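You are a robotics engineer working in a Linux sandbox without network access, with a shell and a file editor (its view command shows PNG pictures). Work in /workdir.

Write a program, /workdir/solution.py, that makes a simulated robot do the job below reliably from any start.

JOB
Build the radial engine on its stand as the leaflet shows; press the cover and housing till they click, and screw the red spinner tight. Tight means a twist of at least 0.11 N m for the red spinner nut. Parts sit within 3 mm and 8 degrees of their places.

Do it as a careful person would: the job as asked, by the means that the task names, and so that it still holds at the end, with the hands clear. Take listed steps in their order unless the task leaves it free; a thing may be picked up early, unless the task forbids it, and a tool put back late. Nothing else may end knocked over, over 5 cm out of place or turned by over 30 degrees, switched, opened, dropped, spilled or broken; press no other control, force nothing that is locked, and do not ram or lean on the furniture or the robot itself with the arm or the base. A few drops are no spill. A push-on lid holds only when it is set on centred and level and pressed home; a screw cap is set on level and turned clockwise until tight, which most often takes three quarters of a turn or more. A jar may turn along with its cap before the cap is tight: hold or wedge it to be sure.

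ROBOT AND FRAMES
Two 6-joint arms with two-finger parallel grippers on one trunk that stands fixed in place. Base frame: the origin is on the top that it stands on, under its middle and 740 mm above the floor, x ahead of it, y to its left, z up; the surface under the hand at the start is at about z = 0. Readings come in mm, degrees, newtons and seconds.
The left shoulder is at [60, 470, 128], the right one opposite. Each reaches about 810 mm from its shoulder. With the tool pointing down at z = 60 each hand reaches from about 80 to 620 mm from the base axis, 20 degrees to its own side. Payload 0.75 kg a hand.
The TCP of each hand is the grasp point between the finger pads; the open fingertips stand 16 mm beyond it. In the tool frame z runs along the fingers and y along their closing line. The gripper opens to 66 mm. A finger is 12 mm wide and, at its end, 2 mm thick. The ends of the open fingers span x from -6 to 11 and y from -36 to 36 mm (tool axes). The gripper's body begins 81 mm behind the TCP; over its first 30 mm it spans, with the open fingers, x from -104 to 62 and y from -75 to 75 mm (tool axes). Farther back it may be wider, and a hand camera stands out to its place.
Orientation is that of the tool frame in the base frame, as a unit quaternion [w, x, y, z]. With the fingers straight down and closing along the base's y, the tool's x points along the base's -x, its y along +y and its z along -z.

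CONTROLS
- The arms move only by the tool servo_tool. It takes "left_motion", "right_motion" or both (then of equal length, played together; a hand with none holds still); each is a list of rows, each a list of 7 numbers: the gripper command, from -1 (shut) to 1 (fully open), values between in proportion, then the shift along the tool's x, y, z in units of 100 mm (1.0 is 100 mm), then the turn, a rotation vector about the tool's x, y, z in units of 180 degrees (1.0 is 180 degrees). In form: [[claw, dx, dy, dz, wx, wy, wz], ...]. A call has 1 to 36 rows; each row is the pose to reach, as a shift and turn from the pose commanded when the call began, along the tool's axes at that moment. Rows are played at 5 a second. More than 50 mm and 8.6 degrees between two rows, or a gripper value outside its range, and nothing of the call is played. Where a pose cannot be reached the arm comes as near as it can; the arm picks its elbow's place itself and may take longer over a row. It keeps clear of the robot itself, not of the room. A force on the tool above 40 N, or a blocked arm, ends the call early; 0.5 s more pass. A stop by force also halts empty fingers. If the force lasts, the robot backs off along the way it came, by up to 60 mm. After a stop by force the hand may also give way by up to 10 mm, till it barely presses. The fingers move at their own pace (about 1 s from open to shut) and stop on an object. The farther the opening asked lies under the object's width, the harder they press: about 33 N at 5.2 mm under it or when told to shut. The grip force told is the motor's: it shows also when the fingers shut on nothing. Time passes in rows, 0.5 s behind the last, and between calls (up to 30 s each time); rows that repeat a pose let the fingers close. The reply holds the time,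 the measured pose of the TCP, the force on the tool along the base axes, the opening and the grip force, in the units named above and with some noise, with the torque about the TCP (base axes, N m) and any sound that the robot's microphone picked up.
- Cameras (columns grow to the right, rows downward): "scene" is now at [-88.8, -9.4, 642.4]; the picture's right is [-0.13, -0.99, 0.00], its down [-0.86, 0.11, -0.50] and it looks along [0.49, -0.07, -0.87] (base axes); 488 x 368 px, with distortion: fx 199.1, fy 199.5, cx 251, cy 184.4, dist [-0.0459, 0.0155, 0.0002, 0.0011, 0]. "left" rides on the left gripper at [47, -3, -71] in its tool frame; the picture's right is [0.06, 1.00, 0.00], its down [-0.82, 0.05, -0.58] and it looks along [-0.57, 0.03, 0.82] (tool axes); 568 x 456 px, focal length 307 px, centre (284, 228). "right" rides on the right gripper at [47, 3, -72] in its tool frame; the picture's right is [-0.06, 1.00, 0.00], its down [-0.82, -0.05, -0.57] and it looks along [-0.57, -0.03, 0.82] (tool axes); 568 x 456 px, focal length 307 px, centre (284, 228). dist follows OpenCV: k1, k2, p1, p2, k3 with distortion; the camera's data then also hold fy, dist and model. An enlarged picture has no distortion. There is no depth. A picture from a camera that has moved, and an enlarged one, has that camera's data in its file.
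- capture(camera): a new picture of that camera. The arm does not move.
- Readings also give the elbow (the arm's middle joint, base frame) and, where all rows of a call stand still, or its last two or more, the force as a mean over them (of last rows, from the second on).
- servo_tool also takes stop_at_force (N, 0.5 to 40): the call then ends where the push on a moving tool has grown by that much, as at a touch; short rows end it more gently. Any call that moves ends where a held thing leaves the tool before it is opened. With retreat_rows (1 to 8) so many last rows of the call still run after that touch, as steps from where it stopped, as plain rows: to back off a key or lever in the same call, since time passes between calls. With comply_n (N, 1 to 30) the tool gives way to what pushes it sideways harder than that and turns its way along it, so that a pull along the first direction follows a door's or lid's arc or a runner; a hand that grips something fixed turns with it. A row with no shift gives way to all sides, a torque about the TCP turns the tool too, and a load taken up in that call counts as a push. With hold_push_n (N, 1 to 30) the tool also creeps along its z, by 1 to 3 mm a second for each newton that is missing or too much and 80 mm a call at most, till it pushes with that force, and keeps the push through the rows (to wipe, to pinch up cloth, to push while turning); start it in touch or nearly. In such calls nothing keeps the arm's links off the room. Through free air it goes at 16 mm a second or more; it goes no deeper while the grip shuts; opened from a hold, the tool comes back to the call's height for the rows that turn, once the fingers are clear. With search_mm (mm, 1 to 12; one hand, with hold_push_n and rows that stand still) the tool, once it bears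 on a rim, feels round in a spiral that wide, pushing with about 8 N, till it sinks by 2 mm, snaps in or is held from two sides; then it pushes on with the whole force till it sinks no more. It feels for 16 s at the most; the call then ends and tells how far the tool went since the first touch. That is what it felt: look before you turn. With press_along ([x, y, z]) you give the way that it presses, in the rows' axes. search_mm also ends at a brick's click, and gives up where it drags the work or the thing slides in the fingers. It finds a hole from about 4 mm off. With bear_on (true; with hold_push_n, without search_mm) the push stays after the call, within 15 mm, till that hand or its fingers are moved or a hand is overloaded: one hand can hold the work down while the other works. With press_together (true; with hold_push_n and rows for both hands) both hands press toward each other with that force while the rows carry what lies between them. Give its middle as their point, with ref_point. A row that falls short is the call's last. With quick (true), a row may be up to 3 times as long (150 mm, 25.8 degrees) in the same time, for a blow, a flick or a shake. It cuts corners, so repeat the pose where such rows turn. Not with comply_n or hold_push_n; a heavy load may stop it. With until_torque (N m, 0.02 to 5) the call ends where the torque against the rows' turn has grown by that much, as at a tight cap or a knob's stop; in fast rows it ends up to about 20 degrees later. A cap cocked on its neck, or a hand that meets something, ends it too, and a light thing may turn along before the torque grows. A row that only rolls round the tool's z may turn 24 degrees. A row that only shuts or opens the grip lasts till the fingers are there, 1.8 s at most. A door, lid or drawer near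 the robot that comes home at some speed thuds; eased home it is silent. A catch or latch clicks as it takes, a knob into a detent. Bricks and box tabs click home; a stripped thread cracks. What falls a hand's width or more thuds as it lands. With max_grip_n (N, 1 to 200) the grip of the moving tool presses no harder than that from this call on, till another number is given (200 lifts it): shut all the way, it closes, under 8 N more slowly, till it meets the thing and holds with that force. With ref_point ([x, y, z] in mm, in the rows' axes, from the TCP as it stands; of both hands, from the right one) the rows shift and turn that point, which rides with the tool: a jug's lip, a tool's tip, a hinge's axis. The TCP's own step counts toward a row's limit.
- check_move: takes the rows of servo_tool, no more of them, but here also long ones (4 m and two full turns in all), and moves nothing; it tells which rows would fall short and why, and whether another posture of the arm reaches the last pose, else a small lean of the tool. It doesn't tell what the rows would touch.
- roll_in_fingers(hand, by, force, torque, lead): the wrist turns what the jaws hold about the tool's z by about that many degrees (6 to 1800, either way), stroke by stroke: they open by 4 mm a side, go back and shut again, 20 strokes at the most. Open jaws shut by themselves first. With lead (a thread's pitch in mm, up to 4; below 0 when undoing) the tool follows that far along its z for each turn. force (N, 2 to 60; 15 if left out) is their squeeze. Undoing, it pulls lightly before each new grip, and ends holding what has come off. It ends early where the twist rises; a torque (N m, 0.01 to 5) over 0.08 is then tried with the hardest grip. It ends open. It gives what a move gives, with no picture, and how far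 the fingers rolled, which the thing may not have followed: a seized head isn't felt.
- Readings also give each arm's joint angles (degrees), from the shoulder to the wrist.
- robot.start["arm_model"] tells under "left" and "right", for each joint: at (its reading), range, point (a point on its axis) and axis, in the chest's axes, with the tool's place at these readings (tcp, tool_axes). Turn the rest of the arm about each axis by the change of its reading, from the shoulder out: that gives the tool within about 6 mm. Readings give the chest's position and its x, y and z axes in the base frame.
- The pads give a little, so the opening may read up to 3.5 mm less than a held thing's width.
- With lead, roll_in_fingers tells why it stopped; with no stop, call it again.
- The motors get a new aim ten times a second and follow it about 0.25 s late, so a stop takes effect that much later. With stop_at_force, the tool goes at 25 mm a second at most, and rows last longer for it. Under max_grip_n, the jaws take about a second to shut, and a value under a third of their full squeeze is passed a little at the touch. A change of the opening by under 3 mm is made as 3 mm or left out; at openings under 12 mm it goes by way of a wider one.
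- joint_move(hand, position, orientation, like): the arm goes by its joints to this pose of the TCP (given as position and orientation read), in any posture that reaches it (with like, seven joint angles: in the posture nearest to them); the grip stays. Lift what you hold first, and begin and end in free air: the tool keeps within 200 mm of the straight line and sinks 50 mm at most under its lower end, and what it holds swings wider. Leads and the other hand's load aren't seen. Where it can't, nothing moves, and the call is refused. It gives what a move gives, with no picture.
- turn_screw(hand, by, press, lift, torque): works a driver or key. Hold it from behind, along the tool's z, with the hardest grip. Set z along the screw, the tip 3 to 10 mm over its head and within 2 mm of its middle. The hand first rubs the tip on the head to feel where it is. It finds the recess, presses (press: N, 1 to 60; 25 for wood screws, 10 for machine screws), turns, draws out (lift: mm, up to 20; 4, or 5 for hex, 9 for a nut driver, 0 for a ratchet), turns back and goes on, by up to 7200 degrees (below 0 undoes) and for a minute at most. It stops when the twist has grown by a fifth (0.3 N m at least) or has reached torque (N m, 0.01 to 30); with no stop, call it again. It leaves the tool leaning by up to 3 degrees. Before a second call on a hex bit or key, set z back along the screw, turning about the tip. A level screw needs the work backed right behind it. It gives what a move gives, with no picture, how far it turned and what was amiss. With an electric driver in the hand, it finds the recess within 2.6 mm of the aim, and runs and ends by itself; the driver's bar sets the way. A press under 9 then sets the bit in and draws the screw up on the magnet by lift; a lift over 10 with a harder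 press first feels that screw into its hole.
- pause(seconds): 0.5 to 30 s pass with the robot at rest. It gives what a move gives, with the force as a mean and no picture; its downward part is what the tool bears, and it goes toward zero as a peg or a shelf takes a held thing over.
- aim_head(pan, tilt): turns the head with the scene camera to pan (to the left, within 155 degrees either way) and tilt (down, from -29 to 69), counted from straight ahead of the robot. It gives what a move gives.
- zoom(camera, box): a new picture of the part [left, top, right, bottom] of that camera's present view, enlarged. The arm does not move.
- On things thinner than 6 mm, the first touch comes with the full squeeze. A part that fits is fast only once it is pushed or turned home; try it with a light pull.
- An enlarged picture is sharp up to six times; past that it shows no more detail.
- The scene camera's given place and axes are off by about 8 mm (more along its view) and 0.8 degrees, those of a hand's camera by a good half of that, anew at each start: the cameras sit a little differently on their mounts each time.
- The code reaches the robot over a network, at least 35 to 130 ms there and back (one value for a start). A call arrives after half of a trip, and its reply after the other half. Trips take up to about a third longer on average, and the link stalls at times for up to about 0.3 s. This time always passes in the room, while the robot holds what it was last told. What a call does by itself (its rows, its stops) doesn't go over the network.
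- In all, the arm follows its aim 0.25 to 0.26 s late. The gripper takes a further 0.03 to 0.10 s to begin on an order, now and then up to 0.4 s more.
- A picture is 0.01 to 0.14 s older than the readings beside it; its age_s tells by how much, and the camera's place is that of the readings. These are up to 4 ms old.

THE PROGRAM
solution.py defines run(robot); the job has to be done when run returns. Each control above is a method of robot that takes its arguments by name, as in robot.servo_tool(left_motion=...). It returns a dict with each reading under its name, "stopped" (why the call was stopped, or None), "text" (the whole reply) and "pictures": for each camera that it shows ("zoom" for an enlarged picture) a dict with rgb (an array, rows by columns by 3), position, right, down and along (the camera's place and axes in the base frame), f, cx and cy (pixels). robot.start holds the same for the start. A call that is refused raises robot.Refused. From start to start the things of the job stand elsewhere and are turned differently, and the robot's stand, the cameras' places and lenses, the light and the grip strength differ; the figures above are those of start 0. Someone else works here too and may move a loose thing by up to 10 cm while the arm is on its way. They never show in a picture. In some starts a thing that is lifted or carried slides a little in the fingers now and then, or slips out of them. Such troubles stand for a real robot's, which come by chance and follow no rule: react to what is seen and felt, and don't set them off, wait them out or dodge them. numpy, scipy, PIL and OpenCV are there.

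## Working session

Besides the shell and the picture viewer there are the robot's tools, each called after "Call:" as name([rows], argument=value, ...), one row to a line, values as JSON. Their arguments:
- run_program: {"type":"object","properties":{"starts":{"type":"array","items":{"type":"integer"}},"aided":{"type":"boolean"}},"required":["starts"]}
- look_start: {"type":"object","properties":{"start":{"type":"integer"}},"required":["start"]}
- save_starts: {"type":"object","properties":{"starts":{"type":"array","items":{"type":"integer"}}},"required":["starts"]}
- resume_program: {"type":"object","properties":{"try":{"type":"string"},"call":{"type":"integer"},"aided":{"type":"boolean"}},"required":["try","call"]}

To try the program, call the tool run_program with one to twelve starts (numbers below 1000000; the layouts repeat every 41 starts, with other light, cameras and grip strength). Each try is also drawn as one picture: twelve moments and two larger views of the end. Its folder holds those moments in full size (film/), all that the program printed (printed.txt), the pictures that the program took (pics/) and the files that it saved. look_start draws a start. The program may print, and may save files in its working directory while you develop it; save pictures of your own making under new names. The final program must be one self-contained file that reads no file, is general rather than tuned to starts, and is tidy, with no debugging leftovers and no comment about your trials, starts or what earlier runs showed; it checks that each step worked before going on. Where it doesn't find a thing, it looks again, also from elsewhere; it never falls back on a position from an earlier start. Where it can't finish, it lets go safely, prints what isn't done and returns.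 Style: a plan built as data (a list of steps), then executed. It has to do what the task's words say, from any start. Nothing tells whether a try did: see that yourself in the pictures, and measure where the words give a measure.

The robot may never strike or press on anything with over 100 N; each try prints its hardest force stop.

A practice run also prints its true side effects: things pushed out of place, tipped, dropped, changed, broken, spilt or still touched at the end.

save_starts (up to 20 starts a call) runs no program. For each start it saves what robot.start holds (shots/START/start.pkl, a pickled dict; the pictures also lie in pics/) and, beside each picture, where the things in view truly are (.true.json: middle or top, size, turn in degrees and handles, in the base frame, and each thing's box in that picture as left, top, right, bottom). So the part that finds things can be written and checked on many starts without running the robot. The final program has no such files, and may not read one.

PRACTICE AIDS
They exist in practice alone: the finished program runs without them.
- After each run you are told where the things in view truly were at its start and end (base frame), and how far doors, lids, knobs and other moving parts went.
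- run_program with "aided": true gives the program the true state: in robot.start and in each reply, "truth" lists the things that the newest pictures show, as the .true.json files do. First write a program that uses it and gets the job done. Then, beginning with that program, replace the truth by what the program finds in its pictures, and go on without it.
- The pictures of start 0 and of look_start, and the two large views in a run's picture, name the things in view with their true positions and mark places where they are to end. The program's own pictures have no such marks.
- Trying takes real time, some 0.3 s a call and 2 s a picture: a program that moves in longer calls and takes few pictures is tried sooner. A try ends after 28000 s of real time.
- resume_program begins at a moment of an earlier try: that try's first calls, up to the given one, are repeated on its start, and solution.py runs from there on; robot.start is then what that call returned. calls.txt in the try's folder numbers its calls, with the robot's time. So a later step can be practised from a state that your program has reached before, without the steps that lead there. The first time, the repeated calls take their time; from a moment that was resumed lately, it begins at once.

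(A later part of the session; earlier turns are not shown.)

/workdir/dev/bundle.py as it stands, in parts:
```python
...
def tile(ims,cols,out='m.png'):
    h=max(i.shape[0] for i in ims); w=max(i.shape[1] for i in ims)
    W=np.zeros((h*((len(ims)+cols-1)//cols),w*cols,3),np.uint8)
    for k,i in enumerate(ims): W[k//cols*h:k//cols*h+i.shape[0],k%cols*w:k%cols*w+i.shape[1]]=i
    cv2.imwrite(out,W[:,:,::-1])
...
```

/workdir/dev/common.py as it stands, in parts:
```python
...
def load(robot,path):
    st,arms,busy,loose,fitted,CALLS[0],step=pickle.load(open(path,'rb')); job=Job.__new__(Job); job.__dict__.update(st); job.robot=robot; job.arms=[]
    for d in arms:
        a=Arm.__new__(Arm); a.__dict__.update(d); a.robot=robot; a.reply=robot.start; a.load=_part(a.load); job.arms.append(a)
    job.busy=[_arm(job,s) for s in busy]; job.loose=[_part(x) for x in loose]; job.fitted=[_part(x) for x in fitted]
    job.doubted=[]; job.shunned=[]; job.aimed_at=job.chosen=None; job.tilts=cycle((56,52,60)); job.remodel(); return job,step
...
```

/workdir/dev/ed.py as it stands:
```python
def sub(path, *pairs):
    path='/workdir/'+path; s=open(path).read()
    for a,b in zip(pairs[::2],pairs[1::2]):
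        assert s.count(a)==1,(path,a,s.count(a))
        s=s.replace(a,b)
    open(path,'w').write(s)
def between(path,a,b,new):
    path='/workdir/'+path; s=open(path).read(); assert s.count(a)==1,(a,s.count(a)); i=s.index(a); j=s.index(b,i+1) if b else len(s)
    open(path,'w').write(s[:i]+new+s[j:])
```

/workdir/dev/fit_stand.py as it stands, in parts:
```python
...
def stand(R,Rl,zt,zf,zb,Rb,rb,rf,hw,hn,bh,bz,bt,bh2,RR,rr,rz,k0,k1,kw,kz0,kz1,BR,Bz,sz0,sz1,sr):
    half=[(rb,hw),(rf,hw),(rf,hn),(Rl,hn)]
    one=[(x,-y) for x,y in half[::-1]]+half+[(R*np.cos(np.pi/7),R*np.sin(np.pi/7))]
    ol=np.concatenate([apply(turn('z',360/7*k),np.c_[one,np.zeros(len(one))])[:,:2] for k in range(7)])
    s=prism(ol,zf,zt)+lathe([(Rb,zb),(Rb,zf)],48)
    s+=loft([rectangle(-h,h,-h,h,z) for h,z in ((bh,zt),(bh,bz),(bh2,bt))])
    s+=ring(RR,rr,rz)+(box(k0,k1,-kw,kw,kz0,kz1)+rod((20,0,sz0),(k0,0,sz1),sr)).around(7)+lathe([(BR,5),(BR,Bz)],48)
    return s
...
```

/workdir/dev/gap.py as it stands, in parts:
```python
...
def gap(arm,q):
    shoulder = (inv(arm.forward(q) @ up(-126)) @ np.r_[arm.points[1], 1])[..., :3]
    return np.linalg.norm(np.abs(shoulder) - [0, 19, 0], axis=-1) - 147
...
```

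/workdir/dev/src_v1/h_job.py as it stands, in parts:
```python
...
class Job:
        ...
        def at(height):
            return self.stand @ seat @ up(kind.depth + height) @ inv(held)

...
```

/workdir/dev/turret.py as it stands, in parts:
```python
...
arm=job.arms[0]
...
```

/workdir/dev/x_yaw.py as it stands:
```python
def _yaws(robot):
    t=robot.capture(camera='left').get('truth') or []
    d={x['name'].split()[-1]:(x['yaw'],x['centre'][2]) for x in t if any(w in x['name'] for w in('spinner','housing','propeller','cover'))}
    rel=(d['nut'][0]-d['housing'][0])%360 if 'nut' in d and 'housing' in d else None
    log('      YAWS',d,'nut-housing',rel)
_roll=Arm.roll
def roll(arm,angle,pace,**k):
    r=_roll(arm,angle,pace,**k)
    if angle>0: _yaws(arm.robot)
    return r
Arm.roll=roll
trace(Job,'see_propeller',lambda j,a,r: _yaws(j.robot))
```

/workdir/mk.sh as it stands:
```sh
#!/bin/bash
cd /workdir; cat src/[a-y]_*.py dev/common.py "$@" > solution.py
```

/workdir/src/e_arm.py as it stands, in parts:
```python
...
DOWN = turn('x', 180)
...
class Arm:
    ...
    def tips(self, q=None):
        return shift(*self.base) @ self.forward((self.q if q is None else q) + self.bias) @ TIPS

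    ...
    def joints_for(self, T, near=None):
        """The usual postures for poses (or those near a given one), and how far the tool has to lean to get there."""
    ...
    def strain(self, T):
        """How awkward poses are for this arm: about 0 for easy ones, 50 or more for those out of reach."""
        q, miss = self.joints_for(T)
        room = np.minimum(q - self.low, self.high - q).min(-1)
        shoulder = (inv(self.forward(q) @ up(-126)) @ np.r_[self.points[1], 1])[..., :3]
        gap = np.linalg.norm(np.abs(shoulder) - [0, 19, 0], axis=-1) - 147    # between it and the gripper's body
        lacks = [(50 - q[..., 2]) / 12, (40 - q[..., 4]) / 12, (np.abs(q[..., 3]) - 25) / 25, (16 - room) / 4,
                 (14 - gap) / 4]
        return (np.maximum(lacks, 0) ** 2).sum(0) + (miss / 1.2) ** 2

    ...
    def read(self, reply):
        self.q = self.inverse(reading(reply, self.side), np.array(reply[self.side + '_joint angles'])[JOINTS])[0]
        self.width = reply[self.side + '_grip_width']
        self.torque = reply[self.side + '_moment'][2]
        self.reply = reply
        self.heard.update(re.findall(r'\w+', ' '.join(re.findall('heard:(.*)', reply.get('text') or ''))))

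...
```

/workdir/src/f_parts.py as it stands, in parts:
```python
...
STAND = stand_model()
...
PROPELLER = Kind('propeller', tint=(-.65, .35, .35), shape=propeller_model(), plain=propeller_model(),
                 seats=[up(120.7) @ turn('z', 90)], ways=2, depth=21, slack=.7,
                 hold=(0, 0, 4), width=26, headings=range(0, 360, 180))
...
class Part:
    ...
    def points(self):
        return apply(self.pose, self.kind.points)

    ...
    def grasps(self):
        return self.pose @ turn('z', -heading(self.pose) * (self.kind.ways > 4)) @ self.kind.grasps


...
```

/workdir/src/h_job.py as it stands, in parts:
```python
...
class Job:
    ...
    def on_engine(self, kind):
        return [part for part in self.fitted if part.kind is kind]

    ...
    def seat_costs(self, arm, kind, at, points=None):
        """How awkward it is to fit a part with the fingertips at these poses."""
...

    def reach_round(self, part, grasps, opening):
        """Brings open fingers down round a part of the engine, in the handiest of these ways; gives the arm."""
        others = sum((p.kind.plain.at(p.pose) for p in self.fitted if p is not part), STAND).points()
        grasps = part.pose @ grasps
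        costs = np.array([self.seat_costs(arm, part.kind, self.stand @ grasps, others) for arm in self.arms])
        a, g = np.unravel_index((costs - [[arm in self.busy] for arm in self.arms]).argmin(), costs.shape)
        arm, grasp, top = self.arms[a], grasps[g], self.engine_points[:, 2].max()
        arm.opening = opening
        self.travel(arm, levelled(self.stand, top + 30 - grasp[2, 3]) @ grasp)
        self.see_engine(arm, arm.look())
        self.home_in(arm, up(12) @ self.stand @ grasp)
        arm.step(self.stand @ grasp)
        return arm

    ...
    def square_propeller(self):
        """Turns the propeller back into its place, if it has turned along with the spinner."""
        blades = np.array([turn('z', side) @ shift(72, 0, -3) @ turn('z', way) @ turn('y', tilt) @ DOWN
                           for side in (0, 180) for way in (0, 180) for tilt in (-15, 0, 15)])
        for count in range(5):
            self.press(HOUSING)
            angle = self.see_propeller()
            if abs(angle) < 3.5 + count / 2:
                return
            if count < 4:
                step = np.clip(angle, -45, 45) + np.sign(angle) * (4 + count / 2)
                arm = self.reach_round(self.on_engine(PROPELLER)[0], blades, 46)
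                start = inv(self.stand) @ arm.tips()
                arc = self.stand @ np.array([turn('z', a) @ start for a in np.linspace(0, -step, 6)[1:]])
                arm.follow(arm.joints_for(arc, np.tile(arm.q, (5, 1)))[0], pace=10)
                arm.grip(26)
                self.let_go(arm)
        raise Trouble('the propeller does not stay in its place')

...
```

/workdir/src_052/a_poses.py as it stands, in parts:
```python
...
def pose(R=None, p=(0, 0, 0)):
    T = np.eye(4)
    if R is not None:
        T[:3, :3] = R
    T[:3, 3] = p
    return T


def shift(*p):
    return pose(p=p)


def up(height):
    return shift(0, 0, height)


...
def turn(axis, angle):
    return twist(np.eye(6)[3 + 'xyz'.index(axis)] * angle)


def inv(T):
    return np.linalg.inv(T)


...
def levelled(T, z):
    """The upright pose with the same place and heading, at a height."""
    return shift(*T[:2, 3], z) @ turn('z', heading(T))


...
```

```bash
cd /workdir && export OMP_NUM_THREADS=1; python3 - <<'E'
exec(open('/workdir/dev/ed.py').read())
sub('src/e_arm.py',"@ up(-126))","@ shift(-15, 0, -126))","- 147    # between it and the gripper's body","- 162    # about what the gripper's body leaves")
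sub('src/h_job.py','''    def reach_round(self, part, grasps, opening):
        """Brings open fingers down round a part of the engine, in the handiest of these ways; gives the arm."""
''','''    def reach_round(self, part, grasps, opening, swing=0):
        """Brings open fingers down round a part of the engine, in the handiest of these ways; gives the arm.

        From there the hand has to be free to swing round the engine's axis by that many degrees."""
''',
"""        a, g = np.unravel_index((costs - [[arm in self.busy]""","""        if swing:
            costs += [arm.strain(self.stand @ turn('z', swing) @ grasps) for arm in self.arms]
        a, g = np.unravel_index((costs - [[arm in self.busy]""",
"blades, 46)","blades, 46, -step)")
sub('dev/gap.py',"@ up(-126))","@ shift(-15, 0, -126))","- 147","- 162")
E
python3 dev/gap.py | grep -v cmd; python3 dev/turret.py | tail -18
cat > dev/sq_all.py <<'E'
import glob,pickle,sys,os,re
src=''.join(open(f).read() for f in sorted(glob.glob('src/[a-y]_*.py')))+open('dev/common.py').read()
import builtins
exec(src)
P=builtins.print
class R: start={}
job,step=load(R,'runs/055_start35/s_803.pkl'); P(step)
part=job.on_engine(PROPELLER)[0]
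blades = np.array([turn('z', side) @ shift(72, 0, -3) @ turn('z', way) @ turn('y', tilt) @ DOWN for side in (0, 180) for way in (0, 180) for tilt in (-15, 0, 15)])
others = sum((p.kind.plain.at(p.pose) for p in job.fitted if p is not part), STAND).points()
for angle in range(-88,90,8):
  part.pose=up(120.7)@turn('z',90+angle); grasps=part.pose@blades
  step = np.clip(angle, -45, 45) + np.sign(angle) * 4; out=[]
  for new in (0,1):
    costs = np.array([job.seat_costs(arm, part.kind, job.stand @ grasps, others)+new*arm.strain(job.stand@turn('z',-step)@grasps) for arm in job.arms])
    for busy in (0,1):
      a, g = np.unravel_index((costs - [[busy==0],[busy==1]]).argmin(), costs.shape); arm=job.arms[a]
      q=arm.joints_for(job.stand@grasps[g])[0]
      arc = job.stand @ np.array([turn('z', a) @ grasps[g] for a in np.linspace(0, -step, 6)[1:]])
      Q,m=arm.joints_for(arc,np.tile(q,(5,1))); top=arm.joints_for(levelled(job.stand,job.engine_points[:,2].max()+30-grasps[g][2,3])@grasps[g])[1]
      out.append(f'{a} {g:2d} c{costs[a,g]:4.1f} miss{m.max():3.0f} top{top:3.0f}')
  P(angle,' | '.join(out))
E
python3 dev/sq_all.py
```

```text
055_start339/s_662 60 0 q [ -13.  -17.  153.   20.   48. -144.] tcp [242. 459.  26.] 
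 gap [ 2. -5. -8. -3.  8. 21. 32. 22. 10. -1. -7. -6.] 
 cost [28.4 74.7 70.5 52.2 25.9 19.7 16.9 29.2 37.7 50.1 63.1 52.9]
055_start339/s_692 30 1 q [  -6.  -17.  152.   13.   47. -163.] tcp [240. 456.  22.] 
 gap [ 5. -3. -4.  2. 13. 25. 35. 24. 12.  1. -4. -2.] 
 cost [34.  46.3 54.8 41.3 24.9 17.2 17.1 24.5 33.7 43.7 50.4 38. ]
055_start298/s_604 60 0 q [ -12.  -17.  153.   20.   48. -145.] tcp [243. 458.  27.] 
 gap [ 2. -5. -8. -3.  8. 20. 31. 23. 10. -1. -7. -6.] 
 cost [26.1 65.6 56.  38.7 22.5 16.6 15.8 20.2 23.3 35.6 52.7 46.6]
055_start298/s_634 90 1 q [ -13.  -16.  152.   21.   48. -115.] tcp [242. 457.  24.] 
 gap [ 5. -2. -5.  0. 11. 23. 34. 26. 13.  2. -4. -3.] 
 cost [21.8 58.3 46.  32.7 21.3 14.6 15.7 20.1 22.5 29.9 43.2 35.8]
055_start35/s_638 180 1 q [-10. -20. 155.  14.  50. -21.] tcp [217. 461.  24.] 
 gap [-15. -20. -23. -19.  -9.   3.  15.   8.  -5. -16. -23. -22.] 
 cost [ 82.7 132.4 144.3 117.3  72.3  34.6  16.6  22.6  52.5 108.2 148.2 136. ]
spinner 130 no hand gets at the spinner
spinner 145 h180 body142 c76
spinner 160 h180 body156 c17
spinner 180 h180 body176 c0
spinner 200 h120 body198 c0
spinner 230 h30 body233 c0
cylinder 130 h180 body157 c1 | h210 body164 c1 | h240 body150 c49 | no hand gets at the cylinder | h120 body150 c32 | h150 body164 c1
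cylinder 145 h180 body172 c1 | h210 body168 c1 | h240 body165 c7 | no hand gets at the cylinder | h120 body165 c3 | h150 body168 c1
cylinder 160 h180 body174 c0 | h210 body183 c1 | h240 body180 c1 | h90 body160 c78 | h120 body173 c3 | h150 body183 c1
cylinder 180 h180 body177 c0 | h210 body192 c0 | h240 body193 c1 | h90 body180 c10 | h120 body193 c1 | h150 body203 c1
cylinder 200 h180 body197 c0 | h210 body197 c0 | h240 body198 c0 | h270 body200 c1 | h300 body210 c0 | h330 body217 c0
cylinder 230 h180 body227 c0 | h210 body227 c0 | h240 body228 c0 | h270 body230 c0 | h300 body232 c0 | h330 body233 c0
gear 130 h180 body160 c1
gear 145 h150 body171 c1
gear 160 h150 body175 c0
gear 180 h165 body180 c0
gear 200 h120 body200 c0
gear 230 h30 body230 c0
set the propeller straight
-88 0 10 c 0.0 miss  4 top  0 | 1 10 c 0.4 miss  3 top  0 | 0 11 c 3.3 miss  0 top  3 | 1  8 c 3.2 miss  0 top  0
-80 0 10 c 0.1 miss  6 top  0 | 1 10 c 0.1 miss 12 top  0 | 1  7 c 3.0 miss  0 top  0 | 1  7 c 3.0 miss  0 top  0
-72 0 10 c 0.6 miss  9 top  1 | 1 10 c 0.0 miss 20 top  0 | 1  9 c 1.8 miss 17 top  0 | 1  9 c 1.8 miss 17 top  0
-64 1 10 c 0.0 miss 27 top  0 | 1 10 c 0.0 miss 27 top  0 | 1 10 c 0.0 miss 27 top  0 | 1 10 c 0.0 miss 27 top  0
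-56 1 10 c 0.0 miss 34 top  0 | 1 10 c 0.0 miss 34 top  0 | 1 10 c 0.0 miss 34 top  0 | 1 10 c 0.0 miss 34 top  0
-48 1  9 c 1.1 miss 37 top  0 | 1  9 c 1.1 miss 37 top  0 | 1  9 c 1.1 miss 37 top  0 | 1  9 c 1.1 miss 37 top  0
-40 0  3 c 0.8 miss  0 top  0 | 0  3 c 0.8 miss  0 top  0 | 0  3 c 0.8 miss  0 top  0 | 0  3 c 0.8 miss  0 top  0
-32 0  4 c 0.2 miss  0 top  0 | 0  4 c 0.2 miss  0 top  0 | 0  4 c 0.2 miss  0 top  0 | 0  4 c 0.2 miss  0 top  0
-24 0  4 c 0.0 miss  0 top  0 | 0  4 c 0.0 miss  0 top  0 | 0  4 c 0.0 miss  0 top  0 | 0  4 c 0.0 miss  0 top  0
-16 0  4 c 0.0 miss  0 top  0 | 1 10 c 0.0 miss  0 top  0 | 0  4 c 0.0 miss  0 top  0 | 1 10 c 0.0 miss  0 top  0
-8 0  4 c 0.0 miss  0 top  0 | 1 10 c 0.0 miss  0 top  0 | 0  4 c 0.0 miss  0 top  0 | 1 10 c 0.0 miss  0 top  0
0 0  4 c 0.0 miss  0 top  0 | 1 10 c 0.0 miss  0 top  0 | 0  4 c 0.0 miss  0 top  0 | 1 10 c 0.0 miss  0 top  0
8 0  4 c 0.0 miss  0 top  0 | 1 10 c 0.0 miss  0 top  0 | 0  4 c 0.0 miss  0 top  0 | 1 10 c 0.0 miss  0 top  0
16 0  4 c 0.0 miss  0 top  0 | 1 10 c 0.2 miss  0 top  0 | 0  4 c 0.0 miss  0 top  0 | 1 10 c 0.2 miss  0 top  0
24 1  9 c 0.5 miss  0 top  0 | 1  9 c 0.5 miss  0 top  0 | 1  9 c 0.5 miss  0 top  0 | 1  9 c 0.5 miss  0 top  0
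32 1  9 c 0.7 miss  0 top  0 | 1  9 c 0.7 miss  0 top  0 | 1  9 c 0.7 miss  0 top  0 | 1  9 c 0.7 miss  0 top  0
40 0  1 c 2.9 miss  0 top  0 | 1  9 c 2.7 miss  0 top  4 | 0  1 c 2.9 miss  0 top  0 | 1  9 c 2.7 miss  0 top  4
48 0  3 c 0.8 miss 36 top  0 | 0  3 c 0.8 miss 36 top  0 | 0  3 c 0.8 miss 36 top  0 | 0  3 c 0.8 miss 36 top  0
56 0  4 c 0.0 miss 33 top  0 | 0  4 c 0.0 miss 33 top  0 | 0  4 c 0.0 miss 33 top  0 | 0  4 c 0.0 miss 33 top  0
64 0  4 c 0.0 miss 26 top  0 | 0  4 c 0.0 miss 26 top  0 | 0  4 c 0.0 miss 26 top  0 | 0  4 c 0.0 miss 26 top  0
72 0  4 c 0.0 miss 19 top  0 | 0  4 c 0.0 miss 19 top  0 | 0  3 c 1.8 miss 17 top  0 | 0  3 c 1.8 miss 17 top  0
80 0  4 c 0.0 miss 11 top  0 | 1  3 c 0.9 miss 21 top  0 | 0  1 c 2.9 miss  0 top  0 | 0  1 c 2.9 miss  0 top  0
88 0  4 c 0.0 miss  2 top  0 | 1  3 c 0.6 miss 16 top  0 | 0  1 c 2.9 miss  0 top  0 | 0  1 c 2.9 miss  0 top  0
```

```bash
cd /workdir && export OMP_NUM_THREADS=1; python3 - <<'E'
exec(open('/workdir/dev/ed.py').read())
sub('src/h_job.py','''opening, swing=0):''','''opening, swings=()):''',
'''From there the hand has to be free to swing round the engine's axis by that many degrees.''','''From there the hand has to be free to go through the swings, which are turns about the engine's axis.''',
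"""        if swing:
            costs += [arm.strain(self.stand @ turn('z', swing) @ grasps) for arm in self.arms]
""","""        for swing in swings:
            costs += [arm.strain(self.stand @ swing @ grasps) for arm in self.arms]
""",
"""                arm = self.reach_round(self.on_engine(PROPELLER)[0], blades, 46, -step)
                start = inv(self.stand) @ arm.tips()
                arc = self.stand @ np.array([turn('z', a) @ start for a in np.linspace(0, -step, 6)[1:]])
""","""                swings = np.array([turn('z', a) for a in np.linspace(0, -step, 6)[1:]])
                arm = self.reach_round(self.on_engine(PROPELLER)[0], blades, 46, swings)
                arc = self.stand @ swings @ inv(self.stand) @ arm.tips()
""")
sub('dev/sq_all.py',"new*arm.strain(job.stand@turn('z',-step)@grasps)","new*sum(arm.strain(job.stand@turn('z',a)@grasps) for a in np.linspace(0,-step,6)[1:])","range(-88,90,8)","range(-90,91,5)","for new in (0,1)","for new in (1,)")
E
python3 dev/sq_all.py
```

```text
set the propeller straight
-90 1  8 c 3.2 miss  0 top  0 | 1  8 c 3.2 miss  0 top  0
-85 1  8 c 3.2 miss  0 top  0 | 1  8 c 3.2 miss  0 top  0
-80 1  7 c 3.0 miss  0 top  0 | 1  7 c 3.0 miss  0 top  0
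-75 1  7 c 2.9 miss  0 top  0 | 1  7 c 2.9 miss  0 top  0
-70 1  7 c 2.9 miss  0 top  0 | 1  7 c 2.9 miss  0 top  0
-65 1  7 c 2.9 miss  0 top  0 | 1  7 c 2.9 miss  0 top  0
-60 1  7 c 2.9 miss  0 top  0 | 1  7 c 2.9 miss  0 top  0
-55 1  7 c 2.9 miss  0 top  0 | 1  7 c 2.9 miss  0 top  0
-50 1  7 c 2.9 miss  0 top  0 | 1  7 c 2.9 miss  0 top  0
-45 0  3 c 1.9 miss  0 top  3 | 1  7 c 2.9 miss  0 top  0
-40 0  3 c 0.8 miss  0 top  0 | 0  3 c 0.8 miss  0 top  0
-35 0  4 c 0.3 miss  0 top  0 | 0  4 c 0.3 miss  0 top  0
-30 0  4 c 0.1 miss  0 top  0 | 0  4 c 0.1 miss  0 top  0
-25 0  4 c 0.0 miss  0 top  0 | 0  4 c 0.0 miss  0 top  0
-20 0  4 c 0.0 miss  0 top  0 | 1  9 c 0.6 miss  0 top  0
-15 0  4 c 0.0 miss  0 top  0 | 1 10 c 0.0 miss  0 top  0
-10 0  4 c 0.0 miss  0 top  0 | 1 10 c 0.0 miss  0 top  0
-5 0  4 c 0.0 miss  0 top  0 | 1 10 c 0.0 miss  0 top  0
0 0  4 c 0.0 miss  0 top  0 | 1 10 c 0.0 miss  0 top  0
5 0  4 c 0.0 miss  0 top  0 | 1 10 c 0.0 miss  0 top  0
10 0  4 c 0.0 miss  0 top  0 | 1 10 c 0.0 miss  0 top  0
15 0  4 c 0.0 miss  0 top  0 | 1 10 c 0.1 miss  0 top  0
20 0  3 c 0.6 miss  0 top  0 | 1 10 c 0.3 miss  0 top  0
25 1  9 c 0.5 miss  0 top  0 | 1  9 c 0.5 miss  0 top  0
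30 1  9 c 0.6 miss  0 top  0 | 1  9 c 0.6 miss  0 top  0
35 1  9 c 1.0 miss  0 top  1 | 1  9 c 1.0 miss  0 top  1
40 0  1 c 2.9 miss  0 top  0 | 1  9 c 2.7 miss  0 top  4
45 0  1 c 2.9 miss  0 top  0 | 0  1 c 2.9 miss  0 top  0
50 0  1 c 2.9 miss  0 top  0 | 0  1 c 2.9 miss  0 top  0
55 0  1 c 2.9 miss  0 top  0 | 0  1 c 2.9 miss  0 top  0
60 0  1 c 2.9 miss  0 top  0 | 0  1 c 2.9 miss  0 top  0
65 0  1 c 2.9 miss  0 top  0 | 0  1 c 2.9 miss  0 top  0
70 0  1 c 2.9 miss  0 top  0 | 0  1 c 2.9 miss  0 top  0
75 0  1 c 2.9 miss  0 top  0 | 0  1 c 2.9 miss  0 top  0
80 0  1 c 2.9 miss  0 top  0 | 0  1 c 2.9 miss  0 top  0
85 0  1 c 2.9 miss  0 top  0 | 0  1 c 2.9 miss  0 top  0
90 0  1 c 2.9 miss  0 top  0 | 0  1 c 2.9 miss  0 top  0
```

```bash
cd /workdir && ./mk.sh dev/x_yaw.py && python3 -m py_compile solution.py && ls runs | sed 's/.*start//' | sort -n | uniq | tr '\n' ' '
```

```text
0 1 2 4 5 10 13 14 15 16 17 18 19 20 21 22 23 24 25 26 27 28 29 30 31 32 33 34 35 36 37 38 39 40 41 42 44 45 46 47 48 49 50 51 52 53 61 62 63 64 65 66 67 69 70 72 74 76 83 86 87 88 89 91 92 93 94 95 96 102 123 124 125 126 127 131 132 137 138 139 140 142 166 167 169 170 171 174 175 176 177 182 205 206 207 208 209 210 211 212 213 214 215 216 217 218 219 220 221 222 223 224 246 247 248 249 250 251 252 253 254 256 257 258 287 288 289 290 291 292 293 294 295 296 297 298 299 300 301 302 303 304 305 306 328 329 330 331 332 335 336 339 344 346 5063 77017 424242 
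```

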